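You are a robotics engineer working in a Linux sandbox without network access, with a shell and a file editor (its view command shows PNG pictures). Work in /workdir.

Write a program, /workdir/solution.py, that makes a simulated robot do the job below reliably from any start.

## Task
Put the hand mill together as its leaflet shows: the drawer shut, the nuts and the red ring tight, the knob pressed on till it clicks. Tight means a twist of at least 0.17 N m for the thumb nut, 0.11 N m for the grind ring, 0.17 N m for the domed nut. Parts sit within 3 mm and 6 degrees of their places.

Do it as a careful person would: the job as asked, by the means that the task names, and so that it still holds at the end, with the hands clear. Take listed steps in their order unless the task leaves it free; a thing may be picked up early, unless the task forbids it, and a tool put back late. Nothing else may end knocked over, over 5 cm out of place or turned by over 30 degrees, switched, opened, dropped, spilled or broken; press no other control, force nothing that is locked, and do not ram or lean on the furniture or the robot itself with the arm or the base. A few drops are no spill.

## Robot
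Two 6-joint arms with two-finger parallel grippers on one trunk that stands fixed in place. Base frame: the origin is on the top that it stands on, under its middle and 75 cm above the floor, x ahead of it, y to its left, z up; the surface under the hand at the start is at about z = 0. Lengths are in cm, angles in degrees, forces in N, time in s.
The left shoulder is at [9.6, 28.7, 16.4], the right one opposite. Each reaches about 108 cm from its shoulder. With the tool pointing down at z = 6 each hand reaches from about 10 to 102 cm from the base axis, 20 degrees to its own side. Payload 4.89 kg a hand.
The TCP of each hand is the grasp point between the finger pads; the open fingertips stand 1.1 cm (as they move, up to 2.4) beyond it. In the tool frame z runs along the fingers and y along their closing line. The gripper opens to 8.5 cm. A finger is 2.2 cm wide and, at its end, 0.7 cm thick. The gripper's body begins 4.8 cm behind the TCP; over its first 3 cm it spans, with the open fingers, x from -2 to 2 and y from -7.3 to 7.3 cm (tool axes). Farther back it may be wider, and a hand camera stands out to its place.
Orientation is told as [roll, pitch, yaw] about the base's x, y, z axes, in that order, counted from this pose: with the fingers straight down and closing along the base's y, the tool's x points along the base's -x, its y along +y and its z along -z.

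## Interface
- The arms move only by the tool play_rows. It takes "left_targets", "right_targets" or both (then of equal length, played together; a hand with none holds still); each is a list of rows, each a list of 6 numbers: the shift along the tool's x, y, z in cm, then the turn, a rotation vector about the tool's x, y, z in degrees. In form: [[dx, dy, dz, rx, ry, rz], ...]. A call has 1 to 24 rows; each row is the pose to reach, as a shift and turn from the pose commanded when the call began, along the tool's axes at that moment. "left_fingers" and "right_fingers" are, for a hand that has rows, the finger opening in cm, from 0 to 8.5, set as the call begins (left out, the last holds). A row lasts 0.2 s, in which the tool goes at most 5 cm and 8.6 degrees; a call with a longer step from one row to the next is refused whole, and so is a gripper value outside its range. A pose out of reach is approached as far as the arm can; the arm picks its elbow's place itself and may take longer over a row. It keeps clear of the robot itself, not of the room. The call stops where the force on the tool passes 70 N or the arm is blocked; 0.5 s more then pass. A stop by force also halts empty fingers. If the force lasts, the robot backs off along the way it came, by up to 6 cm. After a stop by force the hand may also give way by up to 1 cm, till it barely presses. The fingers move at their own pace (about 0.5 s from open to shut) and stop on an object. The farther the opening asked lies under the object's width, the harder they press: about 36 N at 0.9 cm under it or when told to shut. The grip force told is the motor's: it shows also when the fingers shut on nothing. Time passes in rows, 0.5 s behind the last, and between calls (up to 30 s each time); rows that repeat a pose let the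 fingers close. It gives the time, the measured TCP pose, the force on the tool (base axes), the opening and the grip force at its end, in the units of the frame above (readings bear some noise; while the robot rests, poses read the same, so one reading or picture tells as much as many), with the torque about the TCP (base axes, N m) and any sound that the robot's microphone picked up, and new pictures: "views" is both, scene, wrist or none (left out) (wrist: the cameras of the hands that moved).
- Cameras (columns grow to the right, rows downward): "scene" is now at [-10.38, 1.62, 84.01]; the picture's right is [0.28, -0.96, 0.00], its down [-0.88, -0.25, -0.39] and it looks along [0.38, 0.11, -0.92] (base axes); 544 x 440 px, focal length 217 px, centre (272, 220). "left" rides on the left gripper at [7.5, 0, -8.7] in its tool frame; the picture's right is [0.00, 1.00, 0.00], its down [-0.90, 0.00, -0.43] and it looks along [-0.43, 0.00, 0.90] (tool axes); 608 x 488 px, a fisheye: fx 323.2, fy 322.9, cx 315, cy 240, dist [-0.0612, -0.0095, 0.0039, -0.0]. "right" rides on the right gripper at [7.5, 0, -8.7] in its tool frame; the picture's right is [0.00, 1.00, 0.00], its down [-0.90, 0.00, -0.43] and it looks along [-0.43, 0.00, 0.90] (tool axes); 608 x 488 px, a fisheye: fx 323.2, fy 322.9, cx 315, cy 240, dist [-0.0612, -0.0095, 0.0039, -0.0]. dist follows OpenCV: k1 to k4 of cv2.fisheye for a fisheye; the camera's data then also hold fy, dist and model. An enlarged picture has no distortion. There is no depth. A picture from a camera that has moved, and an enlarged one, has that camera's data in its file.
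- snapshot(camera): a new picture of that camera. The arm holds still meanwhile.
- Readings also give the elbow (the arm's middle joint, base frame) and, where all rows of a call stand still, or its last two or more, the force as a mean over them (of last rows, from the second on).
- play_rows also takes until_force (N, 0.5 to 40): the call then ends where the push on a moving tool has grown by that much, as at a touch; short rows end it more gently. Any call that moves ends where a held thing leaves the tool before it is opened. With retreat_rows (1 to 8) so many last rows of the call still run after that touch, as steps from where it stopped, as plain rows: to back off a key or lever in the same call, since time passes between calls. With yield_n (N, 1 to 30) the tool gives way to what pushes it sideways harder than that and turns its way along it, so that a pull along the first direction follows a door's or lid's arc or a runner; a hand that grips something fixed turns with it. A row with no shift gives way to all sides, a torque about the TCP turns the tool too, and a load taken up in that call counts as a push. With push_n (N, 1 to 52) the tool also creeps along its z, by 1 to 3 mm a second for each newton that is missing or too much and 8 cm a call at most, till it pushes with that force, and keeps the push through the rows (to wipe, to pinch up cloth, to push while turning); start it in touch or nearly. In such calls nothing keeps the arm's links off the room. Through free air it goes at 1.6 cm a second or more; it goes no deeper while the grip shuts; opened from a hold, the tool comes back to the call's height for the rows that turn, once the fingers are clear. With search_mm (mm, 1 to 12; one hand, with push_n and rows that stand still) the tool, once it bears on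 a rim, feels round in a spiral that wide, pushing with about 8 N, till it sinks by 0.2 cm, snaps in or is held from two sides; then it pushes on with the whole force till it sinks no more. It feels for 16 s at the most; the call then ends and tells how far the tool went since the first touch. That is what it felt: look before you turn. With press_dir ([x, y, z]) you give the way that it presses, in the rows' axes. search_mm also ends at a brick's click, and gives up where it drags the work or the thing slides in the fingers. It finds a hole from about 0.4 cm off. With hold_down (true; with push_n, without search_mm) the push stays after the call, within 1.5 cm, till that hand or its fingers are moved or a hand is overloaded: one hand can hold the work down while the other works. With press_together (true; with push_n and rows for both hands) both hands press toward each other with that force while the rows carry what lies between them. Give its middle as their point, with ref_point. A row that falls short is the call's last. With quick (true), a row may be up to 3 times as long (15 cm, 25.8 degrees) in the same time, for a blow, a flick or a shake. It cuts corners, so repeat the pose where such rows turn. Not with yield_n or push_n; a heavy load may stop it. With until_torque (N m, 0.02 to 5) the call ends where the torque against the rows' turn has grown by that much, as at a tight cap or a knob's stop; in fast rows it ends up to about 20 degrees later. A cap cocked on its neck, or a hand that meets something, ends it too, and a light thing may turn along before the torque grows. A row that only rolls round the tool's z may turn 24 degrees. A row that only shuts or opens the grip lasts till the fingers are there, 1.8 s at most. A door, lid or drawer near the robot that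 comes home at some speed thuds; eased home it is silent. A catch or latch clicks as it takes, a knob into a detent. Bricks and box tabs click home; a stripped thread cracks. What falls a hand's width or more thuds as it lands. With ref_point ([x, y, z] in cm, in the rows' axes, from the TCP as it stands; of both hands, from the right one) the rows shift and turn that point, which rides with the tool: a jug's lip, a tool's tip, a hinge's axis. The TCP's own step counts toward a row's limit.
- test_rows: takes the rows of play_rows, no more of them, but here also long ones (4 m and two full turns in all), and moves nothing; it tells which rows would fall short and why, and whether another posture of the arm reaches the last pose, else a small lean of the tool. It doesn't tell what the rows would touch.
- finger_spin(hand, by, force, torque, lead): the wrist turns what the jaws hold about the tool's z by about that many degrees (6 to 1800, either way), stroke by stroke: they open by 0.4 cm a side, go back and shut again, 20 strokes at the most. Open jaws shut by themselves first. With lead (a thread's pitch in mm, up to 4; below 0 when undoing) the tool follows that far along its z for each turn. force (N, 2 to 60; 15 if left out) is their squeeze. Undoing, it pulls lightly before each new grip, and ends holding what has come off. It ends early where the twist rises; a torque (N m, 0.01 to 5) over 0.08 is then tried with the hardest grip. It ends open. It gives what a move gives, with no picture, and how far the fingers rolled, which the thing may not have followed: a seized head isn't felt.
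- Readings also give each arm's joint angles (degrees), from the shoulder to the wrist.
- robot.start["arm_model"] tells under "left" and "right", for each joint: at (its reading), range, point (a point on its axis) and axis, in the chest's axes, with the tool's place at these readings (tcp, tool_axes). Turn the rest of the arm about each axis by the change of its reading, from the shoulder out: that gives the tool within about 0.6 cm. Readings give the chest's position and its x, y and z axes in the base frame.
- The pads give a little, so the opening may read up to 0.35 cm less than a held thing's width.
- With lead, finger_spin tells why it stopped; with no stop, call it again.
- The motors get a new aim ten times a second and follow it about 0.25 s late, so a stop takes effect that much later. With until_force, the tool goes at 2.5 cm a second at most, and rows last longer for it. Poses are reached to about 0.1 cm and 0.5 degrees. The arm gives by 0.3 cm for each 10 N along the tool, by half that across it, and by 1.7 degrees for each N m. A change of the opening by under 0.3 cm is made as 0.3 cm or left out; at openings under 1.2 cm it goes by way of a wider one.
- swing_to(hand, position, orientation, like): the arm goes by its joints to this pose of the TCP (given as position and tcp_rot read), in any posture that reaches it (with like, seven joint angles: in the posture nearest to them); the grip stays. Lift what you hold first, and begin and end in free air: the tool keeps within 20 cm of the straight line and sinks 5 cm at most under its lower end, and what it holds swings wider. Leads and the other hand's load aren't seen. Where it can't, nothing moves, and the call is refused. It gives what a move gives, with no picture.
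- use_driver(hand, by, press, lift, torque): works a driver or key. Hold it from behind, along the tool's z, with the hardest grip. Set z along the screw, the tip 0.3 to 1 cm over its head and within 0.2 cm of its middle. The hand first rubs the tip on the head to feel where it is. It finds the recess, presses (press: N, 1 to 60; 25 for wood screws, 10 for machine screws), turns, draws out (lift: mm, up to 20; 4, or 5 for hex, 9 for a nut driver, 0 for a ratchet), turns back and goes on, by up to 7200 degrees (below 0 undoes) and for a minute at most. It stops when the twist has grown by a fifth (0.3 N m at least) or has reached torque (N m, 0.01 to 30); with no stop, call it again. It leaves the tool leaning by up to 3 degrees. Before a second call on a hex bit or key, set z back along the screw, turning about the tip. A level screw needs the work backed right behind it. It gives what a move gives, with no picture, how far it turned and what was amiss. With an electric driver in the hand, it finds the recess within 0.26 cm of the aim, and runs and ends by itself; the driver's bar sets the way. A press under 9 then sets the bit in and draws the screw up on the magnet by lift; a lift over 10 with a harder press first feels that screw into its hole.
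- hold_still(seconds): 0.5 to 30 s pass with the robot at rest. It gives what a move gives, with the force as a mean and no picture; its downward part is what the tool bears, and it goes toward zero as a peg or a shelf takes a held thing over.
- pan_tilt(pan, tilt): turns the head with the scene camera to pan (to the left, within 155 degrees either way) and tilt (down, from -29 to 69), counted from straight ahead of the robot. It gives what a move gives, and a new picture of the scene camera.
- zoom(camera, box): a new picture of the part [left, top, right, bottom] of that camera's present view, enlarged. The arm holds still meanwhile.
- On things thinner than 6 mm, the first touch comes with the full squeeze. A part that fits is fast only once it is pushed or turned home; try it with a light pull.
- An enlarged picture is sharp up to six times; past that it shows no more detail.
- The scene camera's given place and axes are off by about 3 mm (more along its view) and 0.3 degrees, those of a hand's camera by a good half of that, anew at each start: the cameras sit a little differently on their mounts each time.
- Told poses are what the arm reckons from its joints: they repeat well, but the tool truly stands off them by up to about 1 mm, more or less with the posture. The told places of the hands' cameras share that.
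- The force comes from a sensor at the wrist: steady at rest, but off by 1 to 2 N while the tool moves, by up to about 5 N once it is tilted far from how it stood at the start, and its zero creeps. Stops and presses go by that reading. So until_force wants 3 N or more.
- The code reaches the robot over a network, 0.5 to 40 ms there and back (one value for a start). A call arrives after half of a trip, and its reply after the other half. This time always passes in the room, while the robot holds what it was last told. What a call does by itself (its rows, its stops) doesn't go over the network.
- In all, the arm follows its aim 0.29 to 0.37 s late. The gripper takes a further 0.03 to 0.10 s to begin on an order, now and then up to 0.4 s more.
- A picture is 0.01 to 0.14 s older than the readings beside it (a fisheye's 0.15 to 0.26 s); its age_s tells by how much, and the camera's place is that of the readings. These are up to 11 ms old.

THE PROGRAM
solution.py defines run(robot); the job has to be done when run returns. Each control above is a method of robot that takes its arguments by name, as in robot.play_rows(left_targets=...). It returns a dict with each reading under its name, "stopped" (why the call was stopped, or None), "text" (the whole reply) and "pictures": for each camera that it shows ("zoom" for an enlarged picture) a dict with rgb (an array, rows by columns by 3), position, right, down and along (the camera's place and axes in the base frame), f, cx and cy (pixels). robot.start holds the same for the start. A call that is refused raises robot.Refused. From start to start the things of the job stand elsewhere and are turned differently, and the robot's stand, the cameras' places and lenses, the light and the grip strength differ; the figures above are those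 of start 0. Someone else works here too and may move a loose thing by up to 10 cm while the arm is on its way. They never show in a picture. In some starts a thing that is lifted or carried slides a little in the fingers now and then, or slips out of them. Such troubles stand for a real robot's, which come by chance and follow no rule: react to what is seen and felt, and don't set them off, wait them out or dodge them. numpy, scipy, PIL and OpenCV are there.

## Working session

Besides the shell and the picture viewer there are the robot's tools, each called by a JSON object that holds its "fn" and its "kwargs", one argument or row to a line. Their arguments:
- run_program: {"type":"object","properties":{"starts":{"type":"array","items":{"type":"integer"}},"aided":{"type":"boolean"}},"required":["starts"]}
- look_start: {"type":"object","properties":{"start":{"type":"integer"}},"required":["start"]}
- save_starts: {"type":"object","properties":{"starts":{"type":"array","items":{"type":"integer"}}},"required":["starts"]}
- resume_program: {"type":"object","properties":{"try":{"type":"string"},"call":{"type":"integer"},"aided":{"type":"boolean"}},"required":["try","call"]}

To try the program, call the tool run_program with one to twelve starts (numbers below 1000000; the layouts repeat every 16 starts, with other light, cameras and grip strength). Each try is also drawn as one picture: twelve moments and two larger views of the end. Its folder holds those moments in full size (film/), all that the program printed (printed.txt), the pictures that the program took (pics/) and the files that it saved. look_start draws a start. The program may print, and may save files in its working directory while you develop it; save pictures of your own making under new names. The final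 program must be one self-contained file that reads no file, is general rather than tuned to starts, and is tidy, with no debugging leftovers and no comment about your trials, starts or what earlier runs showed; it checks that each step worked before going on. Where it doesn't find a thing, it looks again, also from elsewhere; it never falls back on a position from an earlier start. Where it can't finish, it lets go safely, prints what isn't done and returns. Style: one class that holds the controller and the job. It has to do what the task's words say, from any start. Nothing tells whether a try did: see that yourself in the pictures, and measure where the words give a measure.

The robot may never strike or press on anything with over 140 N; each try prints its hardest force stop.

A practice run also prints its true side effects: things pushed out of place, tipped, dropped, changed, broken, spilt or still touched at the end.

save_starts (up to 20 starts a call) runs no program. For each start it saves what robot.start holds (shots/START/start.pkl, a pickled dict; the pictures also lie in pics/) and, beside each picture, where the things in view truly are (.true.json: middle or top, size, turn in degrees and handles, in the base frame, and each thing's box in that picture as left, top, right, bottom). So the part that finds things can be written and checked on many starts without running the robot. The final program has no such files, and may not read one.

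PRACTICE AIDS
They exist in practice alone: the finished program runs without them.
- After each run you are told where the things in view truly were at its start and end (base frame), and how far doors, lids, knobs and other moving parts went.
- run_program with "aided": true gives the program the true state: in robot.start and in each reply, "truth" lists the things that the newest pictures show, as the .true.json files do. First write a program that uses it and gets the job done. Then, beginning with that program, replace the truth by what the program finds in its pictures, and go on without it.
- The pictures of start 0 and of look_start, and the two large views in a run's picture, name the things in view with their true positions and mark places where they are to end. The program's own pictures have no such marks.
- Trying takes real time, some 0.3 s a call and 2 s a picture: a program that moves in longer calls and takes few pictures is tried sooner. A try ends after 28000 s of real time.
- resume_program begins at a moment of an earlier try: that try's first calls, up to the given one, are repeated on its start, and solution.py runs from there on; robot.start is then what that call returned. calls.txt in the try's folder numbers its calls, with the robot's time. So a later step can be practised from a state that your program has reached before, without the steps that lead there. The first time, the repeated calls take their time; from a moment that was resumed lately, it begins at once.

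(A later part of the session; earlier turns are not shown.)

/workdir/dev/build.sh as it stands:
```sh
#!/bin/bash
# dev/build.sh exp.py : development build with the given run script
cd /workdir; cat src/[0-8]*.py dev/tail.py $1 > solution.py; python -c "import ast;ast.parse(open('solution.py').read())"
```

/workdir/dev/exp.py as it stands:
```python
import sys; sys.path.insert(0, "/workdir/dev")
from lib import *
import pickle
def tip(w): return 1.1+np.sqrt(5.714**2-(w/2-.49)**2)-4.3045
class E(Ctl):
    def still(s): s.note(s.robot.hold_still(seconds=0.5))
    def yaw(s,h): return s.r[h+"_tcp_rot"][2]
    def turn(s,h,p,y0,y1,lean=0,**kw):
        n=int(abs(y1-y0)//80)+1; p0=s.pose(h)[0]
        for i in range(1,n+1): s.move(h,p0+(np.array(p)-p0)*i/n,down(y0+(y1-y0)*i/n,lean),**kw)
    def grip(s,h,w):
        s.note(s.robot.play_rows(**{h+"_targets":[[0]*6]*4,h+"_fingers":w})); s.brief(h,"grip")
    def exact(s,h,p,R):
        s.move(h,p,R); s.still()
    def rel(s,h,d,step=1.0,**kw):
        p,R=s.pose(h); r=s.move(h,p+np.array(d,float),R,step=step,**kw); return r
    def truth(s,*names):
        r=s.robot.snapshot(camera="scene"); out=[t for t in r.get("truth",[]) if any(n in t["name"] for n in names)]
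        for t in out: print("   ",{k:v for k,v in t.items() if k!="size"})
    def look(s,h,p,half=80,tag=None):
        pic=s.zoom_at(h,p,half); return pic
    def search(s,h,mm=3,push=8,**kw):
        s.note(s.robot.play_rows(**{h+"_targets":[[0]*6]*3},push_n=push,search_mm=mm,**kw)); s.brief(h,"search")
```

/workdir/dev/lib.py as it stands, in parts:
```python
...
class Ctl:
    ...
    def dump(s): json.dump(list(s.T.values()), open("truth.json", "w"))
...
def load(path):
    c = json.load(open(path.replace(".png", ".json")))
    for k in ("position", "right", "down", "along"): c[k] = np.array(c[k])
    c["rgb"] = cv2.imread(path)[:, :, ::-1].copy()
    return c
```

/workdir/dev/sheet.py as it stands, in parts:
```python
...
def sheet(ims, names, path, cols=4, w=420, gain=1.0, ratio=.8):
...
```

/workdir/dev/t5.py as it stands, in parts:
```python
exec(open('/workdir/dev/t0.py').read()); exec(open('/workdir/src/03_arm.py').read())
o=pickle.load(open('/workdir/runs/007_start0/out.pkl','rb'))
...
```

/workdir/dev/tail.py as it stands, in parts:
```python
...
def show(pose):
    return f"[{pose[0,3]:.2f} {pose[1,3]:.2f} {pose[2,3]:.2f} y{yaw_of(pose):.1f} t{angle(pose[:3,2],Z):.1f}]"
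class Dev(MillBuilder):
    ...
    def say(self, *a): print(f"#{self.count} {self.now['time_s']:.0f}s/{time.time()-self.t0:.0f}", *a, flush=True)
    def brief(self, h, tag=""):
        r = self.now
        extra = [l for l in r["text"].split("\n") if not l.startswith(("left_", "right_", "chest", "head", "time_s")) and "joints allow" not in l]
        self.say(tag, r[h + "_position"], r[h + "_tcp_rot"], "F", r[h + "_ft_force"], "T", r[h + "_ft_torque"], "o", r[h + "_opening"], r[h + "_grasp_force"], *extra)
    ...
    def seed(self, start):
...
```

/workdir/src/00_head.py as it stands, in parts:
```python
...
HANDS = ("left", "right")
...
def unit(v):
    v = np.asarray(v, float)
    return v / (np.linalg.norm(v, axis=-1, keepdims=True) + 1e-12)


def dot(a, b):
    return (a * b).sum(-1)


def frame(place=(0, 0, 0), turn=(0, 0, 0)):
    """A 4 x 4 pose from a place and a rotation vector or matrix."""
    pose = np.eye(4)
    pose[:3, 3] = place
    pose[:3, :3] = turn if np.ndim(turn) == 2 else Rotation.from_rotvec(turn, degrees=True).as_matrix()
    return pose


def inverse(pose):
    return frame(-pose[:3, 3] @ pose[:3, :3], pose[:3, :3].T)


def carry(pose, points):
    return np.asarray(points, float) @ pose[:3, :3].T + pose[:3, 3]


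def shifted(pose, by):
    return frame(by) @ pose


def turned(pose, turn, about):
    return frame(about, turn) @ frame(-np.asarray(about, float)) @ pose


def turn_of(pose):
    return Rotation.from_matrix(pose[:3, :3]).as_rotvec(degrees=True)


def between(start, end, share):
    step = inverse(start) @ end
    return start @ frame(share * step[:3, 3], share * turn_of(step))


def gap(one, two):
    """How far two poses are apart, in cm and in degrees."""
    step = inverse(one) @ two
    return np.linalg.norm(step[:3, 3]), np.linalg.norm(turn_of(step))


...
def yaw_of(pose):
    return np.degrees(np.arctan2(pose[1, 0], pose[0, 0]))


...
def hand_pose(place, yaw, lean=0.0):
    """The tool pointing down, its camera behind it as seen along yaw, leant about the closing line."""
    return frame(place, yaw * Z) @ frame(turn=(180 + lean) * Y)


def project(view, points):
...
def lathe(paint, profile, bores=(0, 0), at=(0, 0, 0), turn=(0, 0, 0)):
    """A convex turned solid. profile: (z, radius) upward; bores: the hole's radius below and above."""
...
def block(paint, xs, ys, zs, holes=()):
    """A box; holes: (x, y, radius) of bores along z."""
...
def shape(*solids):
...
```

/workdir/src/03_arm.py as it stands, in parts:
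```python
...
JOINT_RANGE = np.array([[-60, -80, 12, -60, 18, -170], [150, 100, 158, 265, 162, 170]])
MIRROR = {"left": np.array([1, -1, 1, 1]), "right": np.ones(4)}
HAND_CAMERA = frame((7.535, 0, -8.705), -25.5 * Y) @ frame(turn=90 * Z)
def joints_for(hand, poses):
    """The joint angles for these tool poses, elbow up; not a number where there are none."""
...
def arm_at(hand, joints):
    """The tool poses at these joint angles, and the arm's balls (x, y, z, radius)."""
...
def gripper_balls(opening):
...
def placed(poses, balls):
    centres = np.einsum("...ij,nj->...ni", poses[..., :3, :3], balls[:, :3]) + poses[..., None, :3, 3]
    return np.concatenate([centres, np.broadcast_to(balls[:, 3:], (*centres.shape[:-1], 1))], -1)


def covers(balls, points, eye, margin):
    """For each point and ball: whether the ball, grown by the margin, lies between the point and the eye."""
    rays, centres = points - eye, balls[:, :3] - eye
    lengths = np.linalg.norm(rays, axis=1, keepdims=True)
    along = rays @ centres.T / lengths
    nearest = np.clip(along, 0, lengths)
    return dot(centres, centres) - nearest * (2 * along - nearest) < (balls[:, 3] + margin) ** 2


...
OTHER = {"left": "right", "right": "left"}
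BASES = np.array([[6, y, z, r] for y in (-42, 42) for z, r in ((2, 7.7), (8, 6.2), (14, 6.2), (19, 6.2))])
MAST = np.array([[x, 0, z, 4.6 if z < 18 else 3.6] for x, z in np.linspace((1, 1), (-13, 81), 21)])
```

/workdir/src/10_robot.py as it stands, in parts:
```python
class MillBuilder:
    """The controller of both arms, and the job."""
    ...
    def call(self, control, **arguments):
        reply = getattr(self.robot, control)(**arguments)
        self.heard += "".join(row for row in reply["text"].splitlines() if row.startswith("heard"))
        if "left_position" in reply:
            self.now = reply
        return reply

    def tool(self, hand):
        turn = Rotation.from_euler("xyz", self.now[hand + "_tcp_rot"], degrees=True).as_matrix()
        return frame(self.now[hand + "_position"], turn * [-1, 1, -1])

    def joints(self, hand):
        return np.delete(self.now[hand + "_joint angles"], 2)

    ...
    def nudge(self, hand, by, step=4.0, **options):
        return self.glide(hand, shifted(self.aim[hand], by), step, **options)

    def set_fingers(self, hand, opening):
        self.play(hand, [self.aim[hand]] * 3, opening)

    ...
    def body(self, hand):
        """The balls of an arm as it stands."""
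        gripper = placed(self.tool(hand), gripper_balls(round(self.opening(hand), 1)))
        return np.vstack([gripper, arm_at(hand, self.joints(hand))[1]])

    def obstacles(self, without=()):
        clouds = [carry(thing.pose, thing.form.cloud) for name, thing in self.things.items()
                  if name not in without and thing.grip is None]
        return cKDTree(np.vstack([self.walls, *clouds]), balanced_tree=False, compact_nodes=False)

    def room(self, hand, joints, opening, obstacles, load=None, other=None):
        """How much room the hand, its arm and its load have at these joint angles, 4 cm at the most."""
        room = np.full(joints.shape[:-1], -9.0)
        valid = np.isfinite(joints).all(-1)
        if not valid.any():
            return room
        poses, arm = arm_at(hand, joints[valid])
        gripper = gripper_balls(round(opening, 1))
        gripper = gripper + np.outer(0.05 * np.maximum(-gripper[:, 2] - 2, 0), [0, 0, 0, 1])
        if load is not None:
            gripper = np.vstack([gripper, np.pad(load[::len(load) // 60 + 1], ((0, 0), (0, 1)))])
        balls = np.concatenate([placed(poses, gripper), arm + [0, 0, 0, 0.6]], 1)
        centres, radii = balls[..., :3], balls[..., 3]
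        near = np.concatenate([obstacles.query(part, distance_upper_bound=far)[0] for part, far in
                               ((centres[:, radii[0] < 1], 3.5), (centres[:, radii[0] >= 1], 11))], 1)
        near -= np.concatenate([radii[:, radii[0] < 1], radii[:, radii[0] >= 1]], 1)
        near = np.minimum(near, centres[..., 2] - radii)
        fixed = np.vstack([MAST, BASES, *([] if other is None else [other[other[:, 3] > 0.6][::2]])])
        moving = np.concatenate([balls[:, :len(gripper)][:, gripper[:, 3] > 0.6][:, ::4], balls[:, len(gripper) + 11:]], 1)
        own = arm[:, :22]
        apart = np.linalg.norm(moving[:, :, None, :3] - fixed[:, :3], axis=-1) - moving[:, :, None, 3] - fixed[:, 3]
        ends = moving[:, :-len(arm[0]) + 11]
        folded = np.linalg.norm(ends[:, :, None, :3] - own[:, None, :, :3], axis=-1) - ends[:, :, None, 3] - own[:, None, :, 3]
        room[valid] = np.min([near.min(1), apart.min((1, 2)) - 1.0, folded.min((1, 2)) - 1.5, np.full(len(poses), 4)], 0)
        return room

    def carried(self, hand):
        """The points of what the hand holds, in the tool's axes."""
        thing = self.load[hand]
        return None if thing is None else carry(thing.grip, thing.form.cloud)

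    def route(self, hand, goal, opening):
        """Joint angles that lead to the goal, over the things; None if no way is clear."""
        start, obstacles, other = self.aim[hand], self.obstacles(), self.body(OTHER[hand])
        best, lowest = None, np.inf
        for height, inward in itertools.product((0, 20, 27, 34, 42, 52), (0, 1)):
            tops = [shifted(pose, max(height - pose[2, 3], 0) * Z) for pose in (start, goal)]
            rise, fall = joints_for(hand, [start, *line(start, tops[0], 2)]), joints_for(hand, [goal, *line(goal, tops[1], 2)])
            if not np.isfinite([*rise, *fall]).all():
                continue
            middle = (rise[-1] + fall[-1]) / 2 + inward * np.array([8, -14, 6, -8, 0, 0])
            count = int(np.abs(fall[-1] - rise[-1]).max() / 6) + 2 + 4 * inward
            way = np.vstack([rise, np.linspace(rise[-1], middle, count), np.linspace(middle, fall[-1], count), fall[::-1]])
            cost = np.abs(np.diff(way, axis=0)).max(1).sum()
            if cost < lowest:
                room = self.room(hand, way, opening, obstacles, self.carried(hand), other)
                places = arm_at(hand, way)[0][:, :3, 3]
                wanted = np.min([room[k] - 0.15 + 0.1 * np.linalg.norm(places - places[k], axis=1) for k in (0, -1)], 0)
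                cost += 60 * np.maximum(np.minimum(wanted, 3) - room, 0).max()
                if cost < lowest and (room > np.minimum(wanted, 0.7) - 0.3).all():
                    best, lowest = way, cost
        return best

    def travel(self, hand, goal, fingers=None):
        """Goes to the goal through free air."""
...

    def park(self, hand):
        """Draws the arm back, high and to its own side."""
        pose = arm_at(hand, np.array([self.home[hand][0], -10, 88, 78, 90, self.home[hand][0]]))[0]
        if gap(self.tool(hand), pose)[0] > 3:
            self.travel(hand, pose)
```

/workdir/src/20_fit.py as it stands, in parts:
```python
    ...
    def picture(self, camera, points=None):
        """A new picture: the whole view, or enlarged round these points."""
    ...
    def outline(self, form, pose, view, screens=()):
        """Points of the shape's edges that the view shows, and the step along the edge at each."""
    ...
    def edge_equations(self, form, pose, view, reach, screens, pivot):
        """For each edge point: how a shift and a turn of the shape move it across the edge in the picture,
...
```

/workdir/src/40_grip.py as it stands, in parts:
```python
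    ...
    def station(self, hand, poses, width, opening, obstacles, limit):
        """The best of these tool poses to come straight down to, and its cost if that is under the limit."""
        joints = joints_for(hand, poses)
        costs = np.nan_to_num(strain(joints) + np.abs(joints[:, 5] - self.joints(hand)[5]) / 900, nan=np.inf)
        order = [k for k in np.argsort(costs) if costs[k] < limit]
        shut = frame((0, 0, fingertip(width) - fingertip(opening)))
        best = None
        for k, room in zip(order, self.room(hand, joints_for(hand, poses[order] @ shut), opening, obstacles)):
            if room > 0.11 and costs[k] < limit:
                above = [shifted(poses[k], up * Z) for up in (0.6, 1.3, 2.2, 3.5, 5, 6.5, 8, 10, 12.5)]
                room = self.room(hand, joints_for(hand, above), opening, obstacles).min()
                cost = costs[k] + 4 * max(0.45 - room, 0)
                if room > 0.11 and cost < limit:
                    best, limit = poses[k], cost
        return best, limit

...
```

View /workdir/pics/a.png

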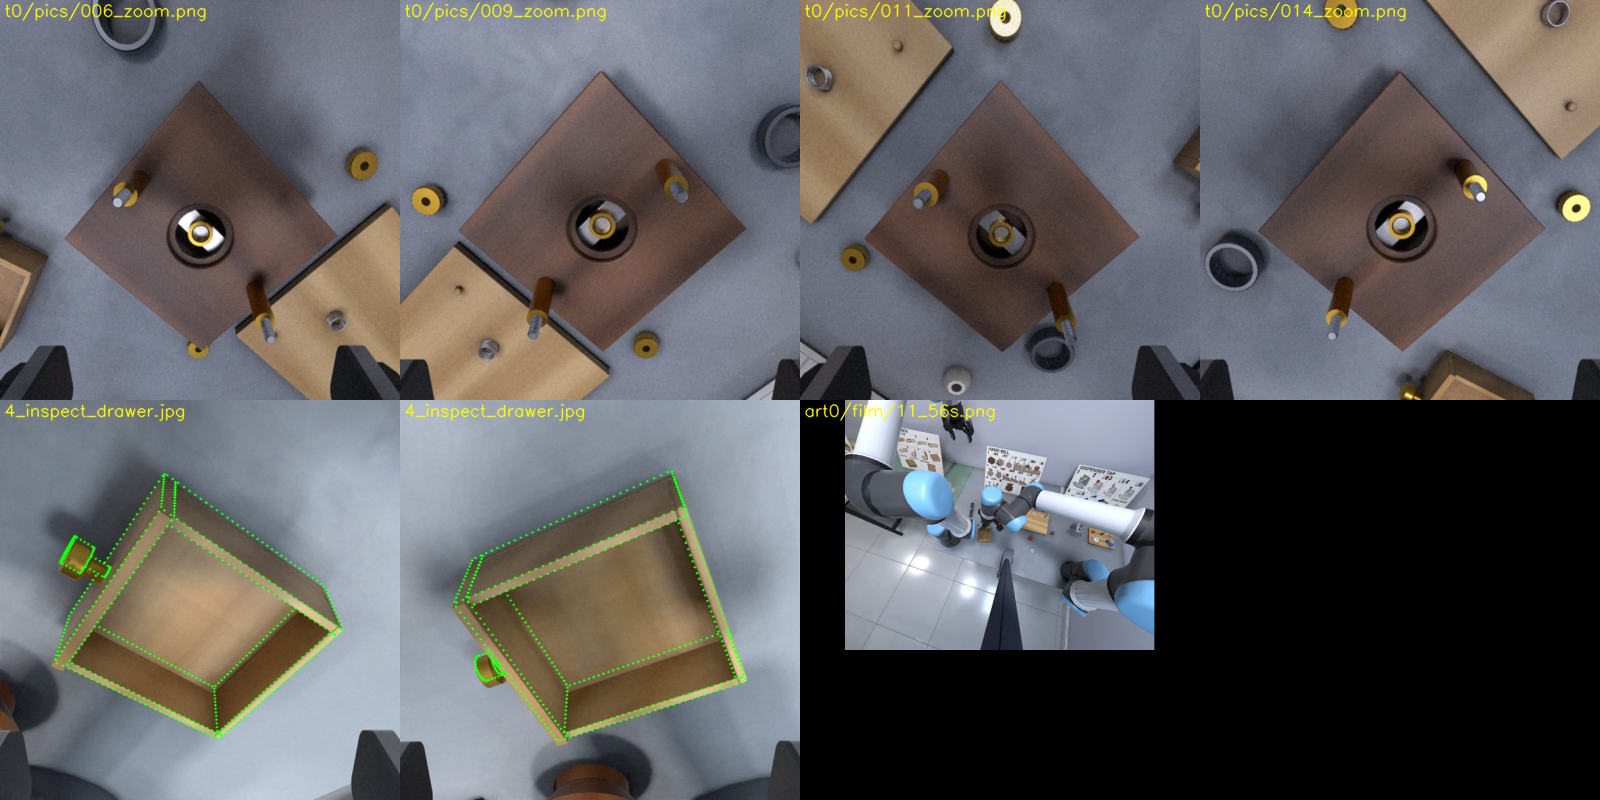

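```bash
cd /workdir && cat > dev/e2.py <<'EOF'
def run(robot):
    b = Dev(robot); b.seed(0); rng = np.random.default_rng(1)
    for h in HANDS: b.park(h)
    out = []
    for h, start in (("right", hand_pose((35, 5, 28), 30)), ("left", hand_pose((38, 12, 28), 0))):
        b.park(OTHER[h]); b.travel(h, start)
        for i in range(70):
            kind = i % 4 if h == "right" else 1 + i % 2
            p = [(rng.uniform(5, 22), rng.uniform(22, 40), rng.uniform(2, 20)), (rng.uniform(-3, 8), rng.uniform(-12, 12), rng.uniform(2, 25)),
                 (rng.uniform(8, 26), -MIRROR[h][1] * rng.uniform(18, 42), rng.uniform(2, 15)), (rng.uniform(35, 55), rng.uniform(25, 42), rng.uniform(10, 35))][kind]
            goal = hand_pose(p, yaw_of(start) + 180 + rng.uniform(-100, 100), rng.uniform(-40, 40))
            poses = np.array([between(b.aim[h], goal, (k + 1) / 24) for k in range(24)])
            rows = [[*map(float, s[:3, 3]), *map(float, turn_of(s))] for s in inverse(b.aim[h]) @ poses]
            r = robot.test_rows(**{h + "_targets": rows})
            out.append(dict(hand=h, poses=poses, text=r["text"], other=b.joints(OTHER[h])))
    pickle.dump(out, open("tests.pkl", "wb")); b.say("tests")
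    views = {}
    for h in ("left", "right"):
        b.park(OTHER[h]); views[h] = []
        for name, combos in (("case", ((-135, -28), (-90, 20), (-45, -28), (0, -35), (45, -28), (100, 25), (135, -25))), ("drawer", ((20, -15), (100, -15), (-50, -15), (60, 20))), ("hopper", ((30, -15), (100, -20), (150, 10), (-150, -10)))):
            t = b.things[name]
            for yaw, lean in combos:
                for far in (2.8 * t.form.size + 3, 3.6 * t.form.size + 6, 35):
                    cam = hand_pose((0, 0, 0), yaw, lean) @ HAND_CAMERA
                    pose = hand_pose(carry(t.pose, t.form.middle) - far * cam[:3, :3] @ unit([0, -.1, 1]) - cam[:3, 3], yaw, lean)
                    if b.room(h, joints_for(h, [pose]), 8.5, b.obstacles(), None, b.body(OTHER[h]))[0] > 3.9:
                        try: b.travel(h, pose)
                        except RuntimeError as e: print(e); continue
                        views[h].append((name, b.picture(h, carry(t.pose, t.form.corners)))); break
        for p in ((32 + 4.5, 9.6 + 2.5, 7.1), (24, -4, 0)):
            b.travel(h, hand_pose((p[0], p[1], p[2] + 4), 0), 0); b.nudge(h, -.9 * Z); b.nudge(h, -1.5 * Z, .04, until_force=3); b.call("hold_still", seconds=.5); b.brief(h, f"touch {p}"); b.nudge(h, 5 * Z)
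            b.set_fingers(h, 0)
        b.nudge(h, 15 * Z); b.set_fingers(h, 8.5)
    pickle.dump(views, open("views.pkl", "wb"))
EOF
dev/build.sh dev/e2.py
```

```text
(no output)
```

{"fn": "run_program", "kwargs": {
  "starts": [0],
  "aided": true
}}

```text
start 0: the program ran to its end; ended at 117 s after 191 calls; force stops 0; side effects: none; picture: runs/011_start0/film.png
truly, at the start (base frame, cm): mill case middle [32.0, 9.6, 6.9], turned -90.0 degrees; grounds drawer middle [14.9, 19.7, 1.9], turned 104.0 degrees; mill spindle middle [40.3, -19.5, 6.8], turned -90.0 degrees; cone burr middle [47.2, 18.5, 0.9], turned -140.0 degrees; ring burr middle [37.9, 22.3, 0.9], turned 6.0 degrees; bean hopper middle [17.6, 33.6, 2.1], turned 178.0 degrees; bearing bridge middle [30.9, 36.1, 0.9], turned 14.0 degrees; mill spring middle [33.9, -5.8, 2.0], turned 103.0 degrees; mill crank middle [46.4, -14.7, 1.1], turned 82.0 degrees; thumb nut middle [43.5, 3.4, 0.7], turned 156.0 degrees; grind ring middle [21.1, -12.1, 0.7], turned -67.0 degrees; domed nut middle [51.6, -1.8, 0.9], turned 15.0 degrees; crank knob middle [28.8, -26.1, 1.5], turned 108.0 degrees; dispenser tap leaflet middle [64.2, -50.0, 13.3], turned -90.0 degrees; hand mill leaflet middle [64.2, 13.0, 13.3], turned -90.0 degrees; pizza box lid flap middle [38.5, 58.5, 0.2], turned to 0.0 degrees (shut 90.0, open 0.0)
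truly, at the end (base frame, cm): mill case middle [32.0, 9.6, 6.9], turned -90.0 degrees; grounds drawer middle [14.9, 19.7, 1.9], turned 104.0 degrees; mill spindle middle [40.3, -19.5, 6.8], turned -90.0 degrees; cone burr middle [47.2, 18.5, 0.9], turned -140.0 degrees; ring burr middle [37.9, 22.3, 0.9], turned 6.0 degrees; bean hopper middle [17.6, 33.6, 2.1], turned 178.0 degrees; bearing bridge middle [30.9, 36.1, 0.9], turned 14.0 degrees; mill spring middle [33.9, -5.8, 2.0], turned 103.0 degrees; spring collar middle [12.6, -14.9, 0.4], turned -154.0 degrees; mill crank middle [46.4, -14.7, 1.1], turned 82.0 degrees; thumb nut middle [43.5, 3.4, 0.7], turned 156.0 degrees; thumb nut middle [22.7, 0.6, 0.7], turned 12.0 degrees; grind ring middle [21.1, -12.1, 0.7], turned -67.0 degrees; domed nut middle [51.6, -1.8, 0.9], turned 15.0 degrees; crank knob middle [28.8, -26.1, 1.5], turned 108.0 degrees; mill parts board middle [34.8, -11.5, 1.1], turned -90.0 degrees
truly, parts that move: pizza box lid flap turns from 90 (shut) to 0 (open) degrees: 0 at the start, 0 to 0 on the way, 0 at the end
#5 19s/18 tests
#26 66s/37 touch (36.5, 12.1, 7.1) [36.47, 12.14, 9.6] [-0.1, 0.0, 0.0] F [-0.2, 0.0, 0.1] T [0.0, -0.02, 0.02] o 0.0 29.5
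#32 77s/41 touch (24, -4, 0) [24.0, -4.02, 2.44] [0.0, -0.1, -0.1] F [-0.4, 0.1, 0.3] T [0.01, -0.05, 0.01] o 0.0 29.0
#41 100s/49 touch (36.5, 12.1, 7.1) [36.44, 12.05, 9.65] [0.0, 0.2, 0.1] F [0.2, -0.3, 0.6] T [0.02, 0.03, 0.0] o 0.0 26.2
#47 111s/52 touch (24, -4, 0) [24.04, -4.02, 2.44] [0.0, 0.1, 0.3] F [1.2, -0.8, 0.7] T [0.09, 0.17, 0.0] o 0.0 26.5
```

```bash
cd /workdir && cat > dev/off.py <<'EOF'
"""offline access to the program's code"""
import glob,sys; sys.path.insert(0,'/workdir/dev')
exec("".join(open(f).read() for f in sorted(glob.glob('/workdir/src/[0-8]*.py')))+open('/workdir/dev/tail.py').read())
from sheet import sheet
def blank(cls=None):
    b=object.__new__(cls or Dev); b.things={}; b.load=dict.fromkeys(HANDS); b.walls=np.zeros((0,3)); b.mount={c:np.eye(4) for c in (*HANDS,'scene')}; b.now={'time_s':0}; return b
b=blank()
def drawn(view,items,gain=1.25,r=18):
    im=(255*np.clip(view.rgb/255*gain,0,1)**.8).astype(np.uint8)
    for form,pose in items:
        for u,v in project(view,b.outline(form,pose,view)[0])-.5: cv2.circle(im,(int(u*16),int(v*16)),r,(0,255,0),-1,cv2.LINE_AA,4)
    return im
EOF
cat > dev/t6.py <<'EOF'
exec(open('/workdir/dev/off.py').read())
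import re,collections
T=pickle.load(open('/workdir/runs/011_start0/tests.pkl','rb'))
print(T[0]['text'][:600]); R=collections.defaultdict(list)
for t in T:
    h=t['hand']; m=re.search(r'row (\d+): ([^;]*); short by ([\d.]+) cm and ([\d.]+)',t['text'])
    q=joints_for(h,t['poses']); P,A=arm_at(h,q); G=placed(P,gripper_balls(8.5))
    Po,Ao=arm_at(OTHER[h],t['other']); O=np.vstack([Ao,placed(Po,gripper_balls(8.5))])
    def D(a,c): return (np.linalg.norm(a[:,:,None,:3]-c[...,None,:,:3],axis=-1)-a[:,:,None,3]-c[...,None,:,3]).min((1,2))
    d=np.array([D(G,O),D(A[:,11:],O),D(G,MAST),D(A[:,11:],MAST),D(G,A[:,:22]),D(G,BASES),D(A[:,-16:],A[:,:18])]).T
    if m:
        k=int(m[1])-1; R[m[2]].append((h[0],d[k].round(1),m[3],m[4],q[k].round()))
        if k>0: R['ok'].append(np.nanmin(d[:k],0))
    else: R['ok'].append(np.nanmin(d,0))
print('cols: grip-other arm-other grip-mast arm-mast grip-own grip-base wrist-own')
for k,v in R.items():
    if k=='ok': print('ok min',np.sort(np.array(v),0)[:3].round(1)); continue
    print(k,len(v))
    for x in sorted(v,key=lambda x:-np.nan_to_num(x[1].min(),nan=-9))[:12]: print('  ',*x)
EOF
python dev/t6.py 2>&1 | grep -v Warn
```

```text
right hand would fall short: row 15, 16, 17, 18, 19, 20, 21, 22, 23, 24 (row 15: the arm would meet the other arm; short by 1.3 cm and 1.0 degrees; no clear posture reaches the last pose from here)
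cols: grip-other arm-other grip-mast arm-mast grip-own grip-base wrist-own
the arm would meet the other arm 26
   r [ 2.1  7.1 21.9  9.  43.3 10.7 27.6] 0.8 2.0 [ 59.  29.  95. 132.  68. 103.]
   r [ 1.4  6.2 23.   7.8 36.4 13.3 31.3] 0.5 1.0 [65. 30. 74. 93. 96. -6.]
   r [ 1.3  7.9 25.5  6.8 41.1 10.6 30.9] 1.3 1.0 [ 62.  34.  76. 102.  78.  52.]
   r [ 1.3  3.4 19.2 11.4 41.8 10.6 29.2] 1.2 0.0 [ 68.  23.  85. 112.  94.  44.]
   r [ 1.1  5.7 19.1 11.6 41.1 11.3 27.9] 1.8 2.0 [ 65.  22.  93. 127.  91.  12.]
   r [ 1.1  5.3 17.5 10.4 42.7 12.2 26.9] 0.5 0.0 [ 66.  24. 100. 144.  98.  25.]
   r [ 0.8  7.2 20.8  8.4 36.3 12.8 30.8] 0.8 1.0 [63. 29. 76. 91. 88. 16.]
   r [ 0.7  4.7 15.3 10.  41.4 13.1 27.1] 1.0 1.0 [ 68.  18.  97. 121.  97.  45.]
   r [ 6.   0.2 47.  12.4 35.3 29.4 37.5] 1.5 2.0 [48. 59. 23. 71. 73. 51.]
   r [ 0.1  5.  20.5 10.6 39.1 11.  29.9] 2.1 2.0 [ 66.  24.  81. 108.  90.   9.]
   r [ 0.1  4.9 17.8 10.7 36.8 15.4 29. ] 0.6 1.0 [ 66.  24.  86. 100.  94.  -5.]
   r [11.8  0.1 48.6 10.1 40.8 29.2 35.8] 1.2 2.0 [ 53.  56.  41.  99. 106.  81.]
ok min [[-0.1 -0.2 -2.7 -3.8  1.   3.   2.5]
 [-0.1 -0.2 -2.6 -3.1  1.3  3.5  2.5]
 [ 0.2 -0.1 -2.5 -3.   1.5  4.4  2.9]]
the arm would meet the robot's body 71
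   r [42.4 42.3 20.8 22.4  2.3  5.5 10.9] 0.5 0.0 [ 15. -56. 143.  85.  94. -47.]
   r [44.7 34.  27.7 10.4  1.6  7.7  8.5] 0.3 0.0 [-16. -30. 148.  89.  82.   5.]
   r [44.5 40.9 27.5 16.3  1.4  8.5  8.1] 0.6 1.0 [ -8. -47. 150.  98.  89.   5.]
   l [37.1 40.1 18.6 20.3  1.4  5.4  7.6] 0.5 1.0 [ 30. -43. 151.  97. 108. 121.]
   l [49.  37.2 29.3 13.1  1.3  3.7  4.4] 1.4 2.0 [-15. -51. 156. 104.  94. -62.]
   l [41.6 42.2 22.1 21.5  1.2  2.1  5.2] 0.8 2.0 [ 22. -50. 155. 103. 119.  90.]
   r [50.  30.5 32.5  4.1  1.1  8.   9.9] 0.7 0.0 [-31. -57. 146.  90.  79. -83.]
   r [41.8 43.3 22.3 21.9  1.   5.3  4.7] 1.2 1.0 [ 18. -65. 155. 108. 103.  29.]
   l [52.3 27.9 34.2  1.7  1.   4.   7.2] 0.9 0.0 [-34. -56. 148.  84.  93. -20.]
   l [32.1 39.4 14.1 20.1  1.  10.6  3.4] 1.1 3.0 [ 19. -55. 158. 106.  77. 100.]
   l [42.  45.2 23.4 20.5  1.   7.3  6.9] 0.9 0.0 [  5. -57. 152. 101.  92.  17.]
   l [39.1 41.8 17.5 20.2  1.   3.5  5.3] 1.2 1.0 [ 31. -62. 155. 100. 100.  52.]
joint 3 at its end (1 is at the shoulder) 4
   r [nan nan nan nan nan nan nan] 0.4 1.0 [nan nan nan nan nan nan]
   r [nan nan nan nan nan nan nan] 1.5 2.0 [nan nan nan nan nan nan]
   r [nan nan nan nan nan nan nan] 0.5 1.0 [nan nan nan nan nan nan]
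   r [nan nan nan nan nan nan nan] 1.1 3.0 [nan nan nan nan nan nan]
```

```bash
cd /workdir && cat > dev/dims.py <<'EOF'
class Dim(Dev):
    def outline(self, form, pose, view, screens=()):
        P,S=MillBuilder.outline(self,form,pose,view,screens)
        self.idx=cKDTree(form.edges[:,:6]).query(np.hstack([carry(inverse(pose),P),S@pose[:3,:3]]))[1] if len(P) else []
        return P,S
    def dims(self,build,par,items,reaches=(.3,.2,.15,.1,.07,.05,.05,.04),sig=.15,mg=(0,)*6):
        """items: [views, pose, give]; one camera mount per item"""
        names=list(par); x0=np.array([par[k] for k in names],float); x=x0+np.random.default_rng(0).uniform(-.003,.003,len(x0)); tot=np.zeros(len(x)+12*len(items))
        for reach in reaches:
            form=build(**dict(zip(names,x))); D=[]
            for i in range(len(x)):
                for e in (1e-6,-1e-6):
                    f2=build(**dict(zip(names,x+e*np.eye(len(x))[i])))
                    if len(f2.edges)==len(form.edges): break
                D.append((f2.edges[:,:3]-form.edges[:,:3])/e)
            D=np.array(D); n=len(tot); H=np.eye(n); g=-tot.copy(); res=[]
            for j,it in enumerate(items):
                for v in it[0]:
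                    A,r,c,l=self.edge_equations(form,it[1],v,reach,it[3] if len(it)>3 else [],it[1][:3,3])
                    if not len(r): continue
                    J=np.zeros((len(r),n)); J[:,:len(x)]=np.einsum('knj,nj->nk',D[:,self.idx],A[:,:3]@it[1][:3,:3])*sig
                    o=len(x)+12*j; J[:,o:o+6]=A*it[2]
                    J[:,o+6:o+12]=-np.hstack([A[:,:3],A[:,3:]+np.radians(np.cross(it[1][:3,3]-v.pose[:3,3],A[:,:3]))])@np.kron(np.eye(2),v.pose[:3,:3])*mg
                    w=c*np.sqrt(l)/(1+(r/(.5*reach))**2)**2/(.3*reach)**2
                    H+=(J.T*w)@J; g+=J.T@(w*r); res.append((c*l)@(abs(r)<.6*reach)/l.sum())
            s=np.linalg.solve(H,g); x+=s[:len(x)]*sig; tot+=s
            for j,it in enumerate(items):
                o=len(x)+12*j; mv=s[o:o+6]*it[2]; it[1]=shifted(turned(it[1],mv[3:],it[1][:3,3]),mv[:3]); sl=s[o+6:o+12]*mg
                for v in it[0]: v.pose=v.pose@frame(sl[:3],sl[3:])
        sd=np.sqrt(np.diag(np.linalg.inv(H)))[:len(x)]*sig
        print(' '.join(f'{k}={a:.3f}({b*1000:.0f})' for k,a,b in zip(names,x,sd)),'shares',np.round(res,2)); print([show(it[1]) for it in items])
        return build(**dict(zip(names,x)))
d=blank(Dim)
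EOF
cat > dev/t7.py <<'EOF'
exec(open('/workdir/dev/off.py').read()); exec(open('/workdir/dev/dims.py').read())
VV=pickle.load(open('/workdir/runs/011_start0/views.pkl','rb'))
def case(P,P2,FL,WO,WI,FR,LI,UN,DE,HO,PO,PR,PT,TR,TIP):
    return shape(block("walnut", (-P2, P2), (-P2, P2), (0, FL)), block("walnut", (-WO, -WI), (-FR, FR), (FL, UN)), block("walnut", (WI, WO), (-FR, FR), (FL, UN)),
        block("walnut", (-WI, WI), (WI, FR), (FL, UN)), block("walnut", (-WI, WI), (-FR, -WI), (LI, UN)), block("walnut", (-P, P), (-P, P), (UN, DE), [(0, 0, HO)]),
        *(lathe("brass", [(DE, PR), (PT, PR)], at=(x, 0, 0)) for x in (-PO, PO)), *(lathe("steel", [(PT, TR), (TIP-.1, TR), (TIP, TR-.08)], at=(x, 0, 0)) for x in (-PO, PO)))
items=[[[v for n,v in VV[h] if n=='case'],frame((32,9.6,0),-89.4*Z),np.array([1,1,.1,.2,.2,2])] for h in HANDS]
F=d.dims(case,dict(P=6.4,P2=6.4,FL=.8,WO=5.4,WI=4.6,FR=5.4,LI=4.8,UN=6.3,DE=7.2,HO=2.2,PO=5.3,PR=.6,PT=11.9,TR=.3,TIP=13.7),items,mg=np.array([.2,.2,.2,.3,.3,.3]),reaches=(.4,.3,.2,.15,.1,.08,.06,.05,.05))
M={h:inverse(it[0][0].told)@it[0][0].pose for h,it in zip(HANDS,items)}
for h in HANDS: print(h,M[h][:3,3],turn_of(M[h]))
pickle.dump(M,open('/workdir/dev/mount0.pkl','wb'))
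ims=[drawn(v,[(F,items[0][1])],r=12) for v in items[0][0][:1]+items[0][0][3:4]]
def sel(name):
    out=[]
    for h in HANDS:
        vs=[v for n,v in VV[h] if n==name]
        for v in vs: v.pose=v.told@M[h]
        out.append(vs)
    return out
def drawer(W,WI,FW,FI,F,B,BI,H,H2,FL,KZ,SR,K0,K1,KR):
    return shape(block("beech", (-WI, WI), (-FI, BI), (0, FL)), block("beech", (-W, -WI), (-FI, B), (0, H2)), block("beech", (WI, W), (-FI, B), (0, H2)), block("beech", (-WI, WI), (BI, B), (0, H2)),
        block("beech", (-FW, FW), (-F, -FI), (0, H)), lathe("brass", [(F, SR), (K0, SR)], at=(0, 0, KZ), turn=90 * X), lathe("brass", [(K0, KR), (K1, KR)], at=(0, 0, KZ), turn=90 * X))
it=[[vs,frame((14,19.46,0),104.6*Z),np.array([1,1,.05,.2,.2,2])] for vs in sel('drawer') if vs]
F=d.dims(drawer,dict(W=4.47,WI=4.1,FW=4.5,FI=4.23,F=4.8,B=4.8,BI=4.42,H=3.8,H2=3.8,FL=.3,KZ=2,SR=.26,K0=5.8,K1=6.7,KR=.64),it); ims+=[drawn(v,[(F,it[-1][1])],r=12) for v in it[-1][0][:2]]
def hopper(NR,NH,CR,RH,R,H,RI,NI):
    return shape(lathe("copper", [(0, NR), (NH, NR)], (0, NI)), lathe("copper", [(NH, CR), (RH, R), (H, R)], (0, RI)))
it=[[vs,frame((17.6,33.6,0)),np.array([1,1,.05,.2,.2,0])] for vs in sel('hopper') if vs]
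F=d.dims(hopper,dict(NR=2.4,NH=1.2,CR=2.4,RH=3.4,R=3.9,H=4.2,RI=3.7,NI=2),it,sig=.25); ims+=[drawn(v,[(F,it[-1][1])],r=12) for v in it[-1][0][:2]]
sheet(ims,range(9),'/workdir/pics/a.png',cols=3,w=560,ratio=1)
EOF
python dev/t7.py
```

```text
P=6.459(25) P2=6.401(25) FL=0.881(11) WO=5.396(21) WI=4.652(19) FR=5.455(22) LI=4.801(150) UN=6.178(26) DE=7.164(29) HO=2.261(9) PO=5.352(21) PR=0.598(3) PT=11.877(46) TR=0.293(2) TIP=13.732(53) shares [0.55 0.7  0.35 0.44 0.86]
['[31.98 9.63 0.08 y-89.7 t0.0]', '[32.00 9.60 0.00 y-89.4 t0.0]']Traceback (most recent call last):
  File "/workdir/dev/t7.py", line 9, in <module>
    M={h:inverse(it[0][0].told)@it[0][0].pose for h,it in zip(HANDS,items)}
                 ~~~~~^^^
IndexError: list index out of range
```

View /workdir/pics/a.png

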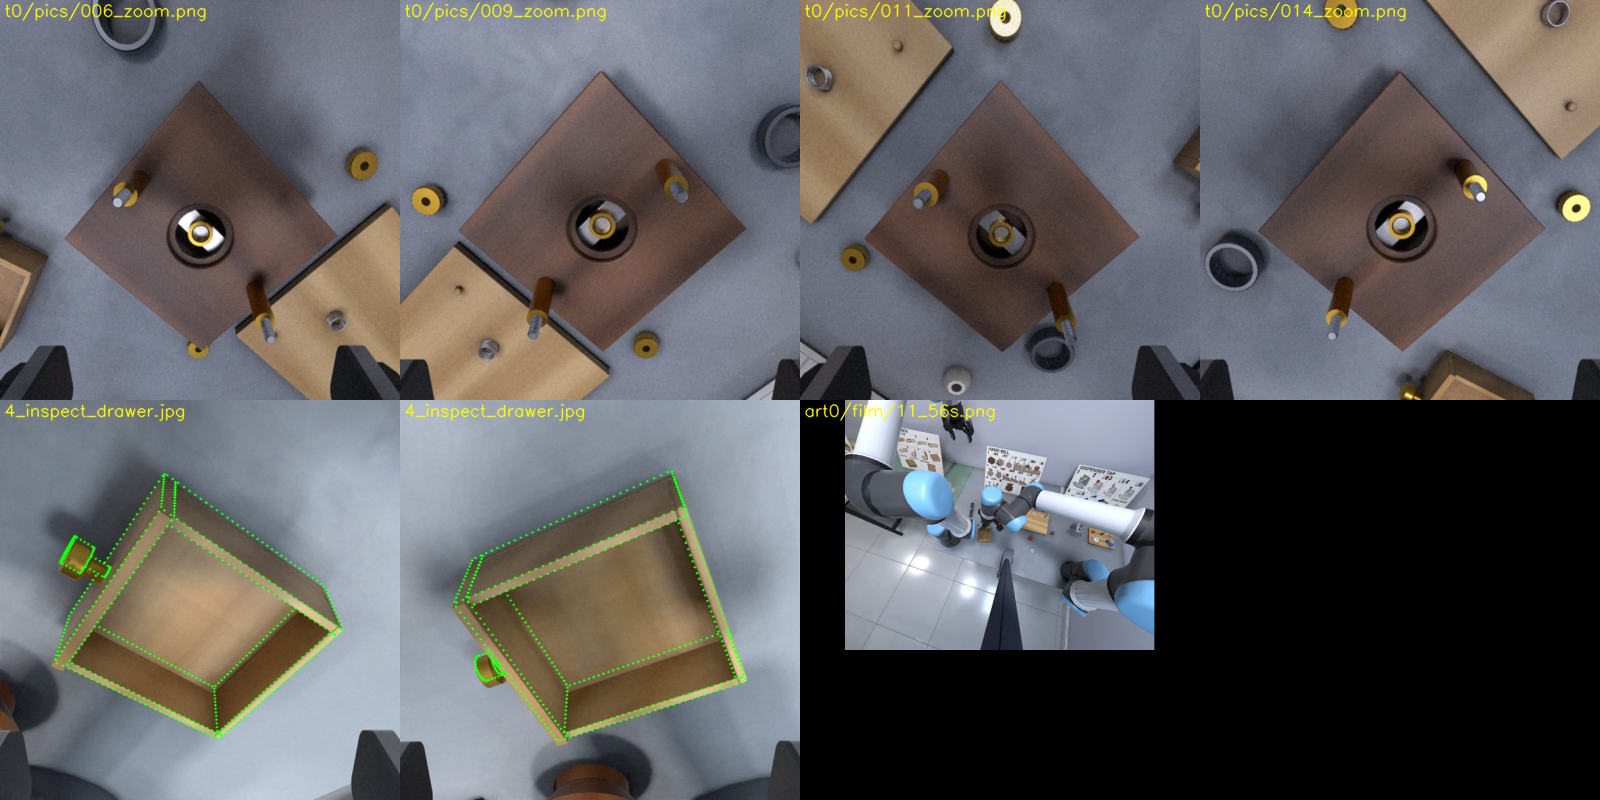

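```bash
cd /workdir && python - <<'EOF'
s=open('src/10_robot.py').read()
a=s.index('    def room('); e=s.index('    def carried(')
s=s[:a]+'''    def room(self, hand, joints, opening, obstacles, load=None, other=None):
        """How much room the hand, its arm and its load have at these joint angles, 2.5 cm at the most."""
        room, valid = np.full(len(joints), -9.0), np.isfinite(joints).all(-1)
        if not valid.any():
            return room
        poses, arm = arm_at(hand, joints[valid])
        gripper = gripper_balls(round(opening, 1))
        gripper = gripper + np.outer(0.05 * np.maximum(-gripper[:, 2] - 2, 0), [0, 0, 0, 1])
        if load is not None:
            gripper = np.vstack([gripper, np.pad(load[::len(load) // 60 + 1], ((0, 0), (0, 1)))])
        small, large = placed(poses, gripper[gripper[:, 3] < 1.3]), placed(poses, gripper[gripper[:, 3] >= 1.3])
        rooms = [np.full(len(poses), 2.5)]
        for balls in (small, large, arm + [0, 0, 0, 0.5]):
            near = obstacles.query(balls[..., :3], distance_upper_bound=balls[..., 3].max() + 2.5)[0]
            rooms.append((np.minimum(near, balls[..., 2]) - balls[..., 3]).min(1))
        hand_balls = np.concatenate([small[:, ::5], large[:, ::2]], 1)
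        moving = np.concatenate([hand_balls, arm[:, SHOULDER_BALLS:]], 1)
        beside = BASES if other is None else np.vstack([BASES, other[other[:, 3] > 0.5][::2]])
        rooms += [apart(moving, MAST) + 1.0, apart(moving, beside) - 2.4, apart(hand_balls, arm[:, :UPPER_BALLS]) - 2.2]
        room[valid] = np.min(rooms, 0)
        return room

'''+s[e:]
s=s.replace('np.minimum(wanted, 3)','np.minimum(wanted, 2.5)')
open('src/10_robot.py','w').write(s)
s=open('src/03_arm.py').read()
s=s.replace('''def covers(''','''def apart(balls, others):
    """The least gap between two sets of balls, for each posture."""
    steps = balls[..., :, None, :3] - others[..., None, :, :3]
    return (np.sqrt(dot(steps, steps)) - balls[..., :, None, 3] - others[..., None, :, 3]).min((-1, -2))


def covers(''')
s=s.replace('''MIRROR =''','''SHOULDER_BALLS, UPPER_BALLS = 14, 22
MIRROR =''',1)
open('src/03_arm.py','w').write(s)
s=open('src/40_grip.py').read()
s=s.replace('''        best = None
        for k, room in zip(order, self.room(hand, joints_for(hand, poses[order] @ shut), opening, obstacles)):''','''        best, other = None, self.parked(OTHER[hand])[1]
        for k, room in zip(order, self.room(hand, joints_for(hand, poses[order] @ shut), opening, obstacles, None, other)):''').replace("joints_for(hand, above), opening, obstacles).min()","joints_for(hand, above), opening, obstacles, None, other).min()")
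open('src/40_grip.py','w').write(s)
s=open('src/10_robot.py').read()
a=s.index('    def park(')
s=s[:a]+'''    def parked(self, hand):
        """The tool's pose and the arm's balls when it is drawn back, high and to its own side."""
        pose, arm = arm_at(hand, np.array([self.home[hand][0], -10, 84, 74, 90, self.home[hand][0]]))
        return pose, np.vstack([placed(pose, gripper_balls(8.5)), arm])

    def park(self, hand):
        if gap(self.tool(hand), self.parked(hand)[0])[0] > 3:
            self.travel(hand, self.parked(hand)[0])

'''
open('src/10_robot.py','w').write(s)
s=open('dev/e2.py').read()
a=s.index('    out = []'); e=s.index('    views = {}')
s=s[:a]+s[e:].replace('> 3.9','> 1.8')
a=s.index('        for p in ((32'); e=s.index('    pickle.dump(views')
s=s[:a]+s[e:]
open('dev/e2.py','w').write(s)
EOF
dev/build.sh dev/e2.py; sed -i 's/011_start0/012_start0/' dev/t7.py
```

```text
(no output)
```

{"fn": "run_program", "kwargs": {
  "starts": [0],
  "aided": true
}}

```text
start 0: the program ran to its end; ended at 53 s after 27 calls; force stops 0; side effects: none; picture: runs/012_start0/film.png
truly, at the start (base frame, cm): mill case middle [32.0, 9.6, 6.9], turned -90.0 degrees; grounds drawer middle [14.9, 19.7, 1.9], turned 104.0 degrees; mill spindle middle [40.3, -19.5, 6.8], turned -90.0 degrees; cone burr middle [47.2, 18.5, 0.9], turned -140.0 degrees; ring burr middle [37.9, 22.3, 0.9], turned 6.0 degrees; bean hopper middle [17.6, 33.6, 2.1], turned 178.0 degrees; bearing bridge middle [30.9, 36.1, 0.9], turned 14.0 degrees; mill spring middle [33.9, -5.8, 2.0], turned 103.0 degrees; mill crank middle [46.4, -14.7, 1.1], turned 82.0 degrees; thumb nut middle [43.5, 3.4, 0.7], turned 156.0 degrees; grind ring middle [21.1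, -12.1, 0.7], turned -67.0 degrees; domed nut middle [51.6, -1.8, 0.9], turned 15.0 degrees; crank knob middle [28.8, -26.1, 1.5], turned 108.0 degrees; dispenser tap leaflet middle [64.2, -50.0, 13.3], turned -90.0 degrees; hand mill leaflet middle [64.2, 13.0, 13.3], turned -90.0 degrees; pizza box lid flap middle [38.5, 58.5, 0.2], turned to 0.0 degrees (shut 90.0, open 0.0)
truly, at the end (base frame, cm): mill case middle [32.0, 9.6, 6.9], turned -90.0 degrees; grounds drawer middle [14.9, 19.7, 1.9], turned 104.0 degrees; mill spindle middle [40.3, -19.5, 6.8], turned -90.0 degrees; cone burr middle [47.2, 18.5, 0.9], turned -140.0 degrees; ring burr middle [37.9, 22.3, 0.9], turned 6.0 degrees; bean hopper middle [17.6, 33.6, 2.1], turned 178.0 degrees; bearing bridge middle [30.9, 36.1, 0.9], turned 14.0 degrees; mill spring middle [33.9, -5.8, 2.0], turned 103.0 degrees; mill crank middle [46.4, -14.7, 1.1], turned 82.0 degrees; thumb nut middle [43.5, 3.4, 0.7], turned 156.0 degrees; thumb nut middle [22.7, 0.6, 0.7], turned 12.0 degrees; grind ring middle [21.1, -12.1, 0.7], turned -67.0 degrees; domed nut middle [51.6, -1.8, 0.9], turned 15.0 degrees; crank knob middle [28.8, -26.1, 1.5], turned 108.0 degrees; mill parts board middle [34.8, -11.5, 1.1], turned -90.0 degrees
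truly, parts that move: pizza box lid flap turns from 90 (shut) to 0 (open) degrees: 0 at the start, 0 to 0 on the way, 0 at the end; pizza box right lid wing turns from 90 (shut) to 0 (open) degrees: 0 at the start, 0 to 0 on the way, 0 at the end
```

```bash
cd /workdir && python dev/t7.py
```

```text
P=6.416(20) P2=6.378(20) FL=0.960(7) WO=5.391(17) WI=4.638(15) FR=5.410(17) LI=4.921(18) UN=6.257(20) DE=7.243(23) HO=2.242(7) PO=5.317(17) PR=0.597(2) PT=11.955(37) TR=0.291(2) TIP=13.789(42) shares [0.24 0.68 0.4  0.5  0.51 0.82 0.78 0.63]
['[31.95 9.67 -0.01 y-89.8 t0.2]', '[32.07 9.70 -0.04 y-89.6 t0.0]']
left [0.02 0.11 0.06] [ 0.18 -0.11  0.38]
right [-0.07 -0.14 -0.11] [ 0.14 -0.02  0.22]
W=4.522(2) WI=4.143(2) FW=4.524(5) FI=4.291(61) F=4.877(61) B=4.863(61) BI=4.519(61) H=3.774(8) H2=3.421(7) FL=0.434(8) KZ=2.031(9) SR=0.234(9) K0=5.902(61) K1=6.617(61) KR=0.792(4) shares [0.71 0.74 0.82]
['[13.92 19.50 -0.03 y104.1 t0.2]', '[14.01 19.59 -0.02 y104.3 t0.2]']
NR=2.450(35) NH=0.995(22) CR=2.397(250) RH=3.201(47) R=3.855(15) H=4.319(43) RI=3.704(15) NI=2.001(250) shares [0.85]
['[17.49 33.56 -0.00 y-0.0 t0.1]']
```

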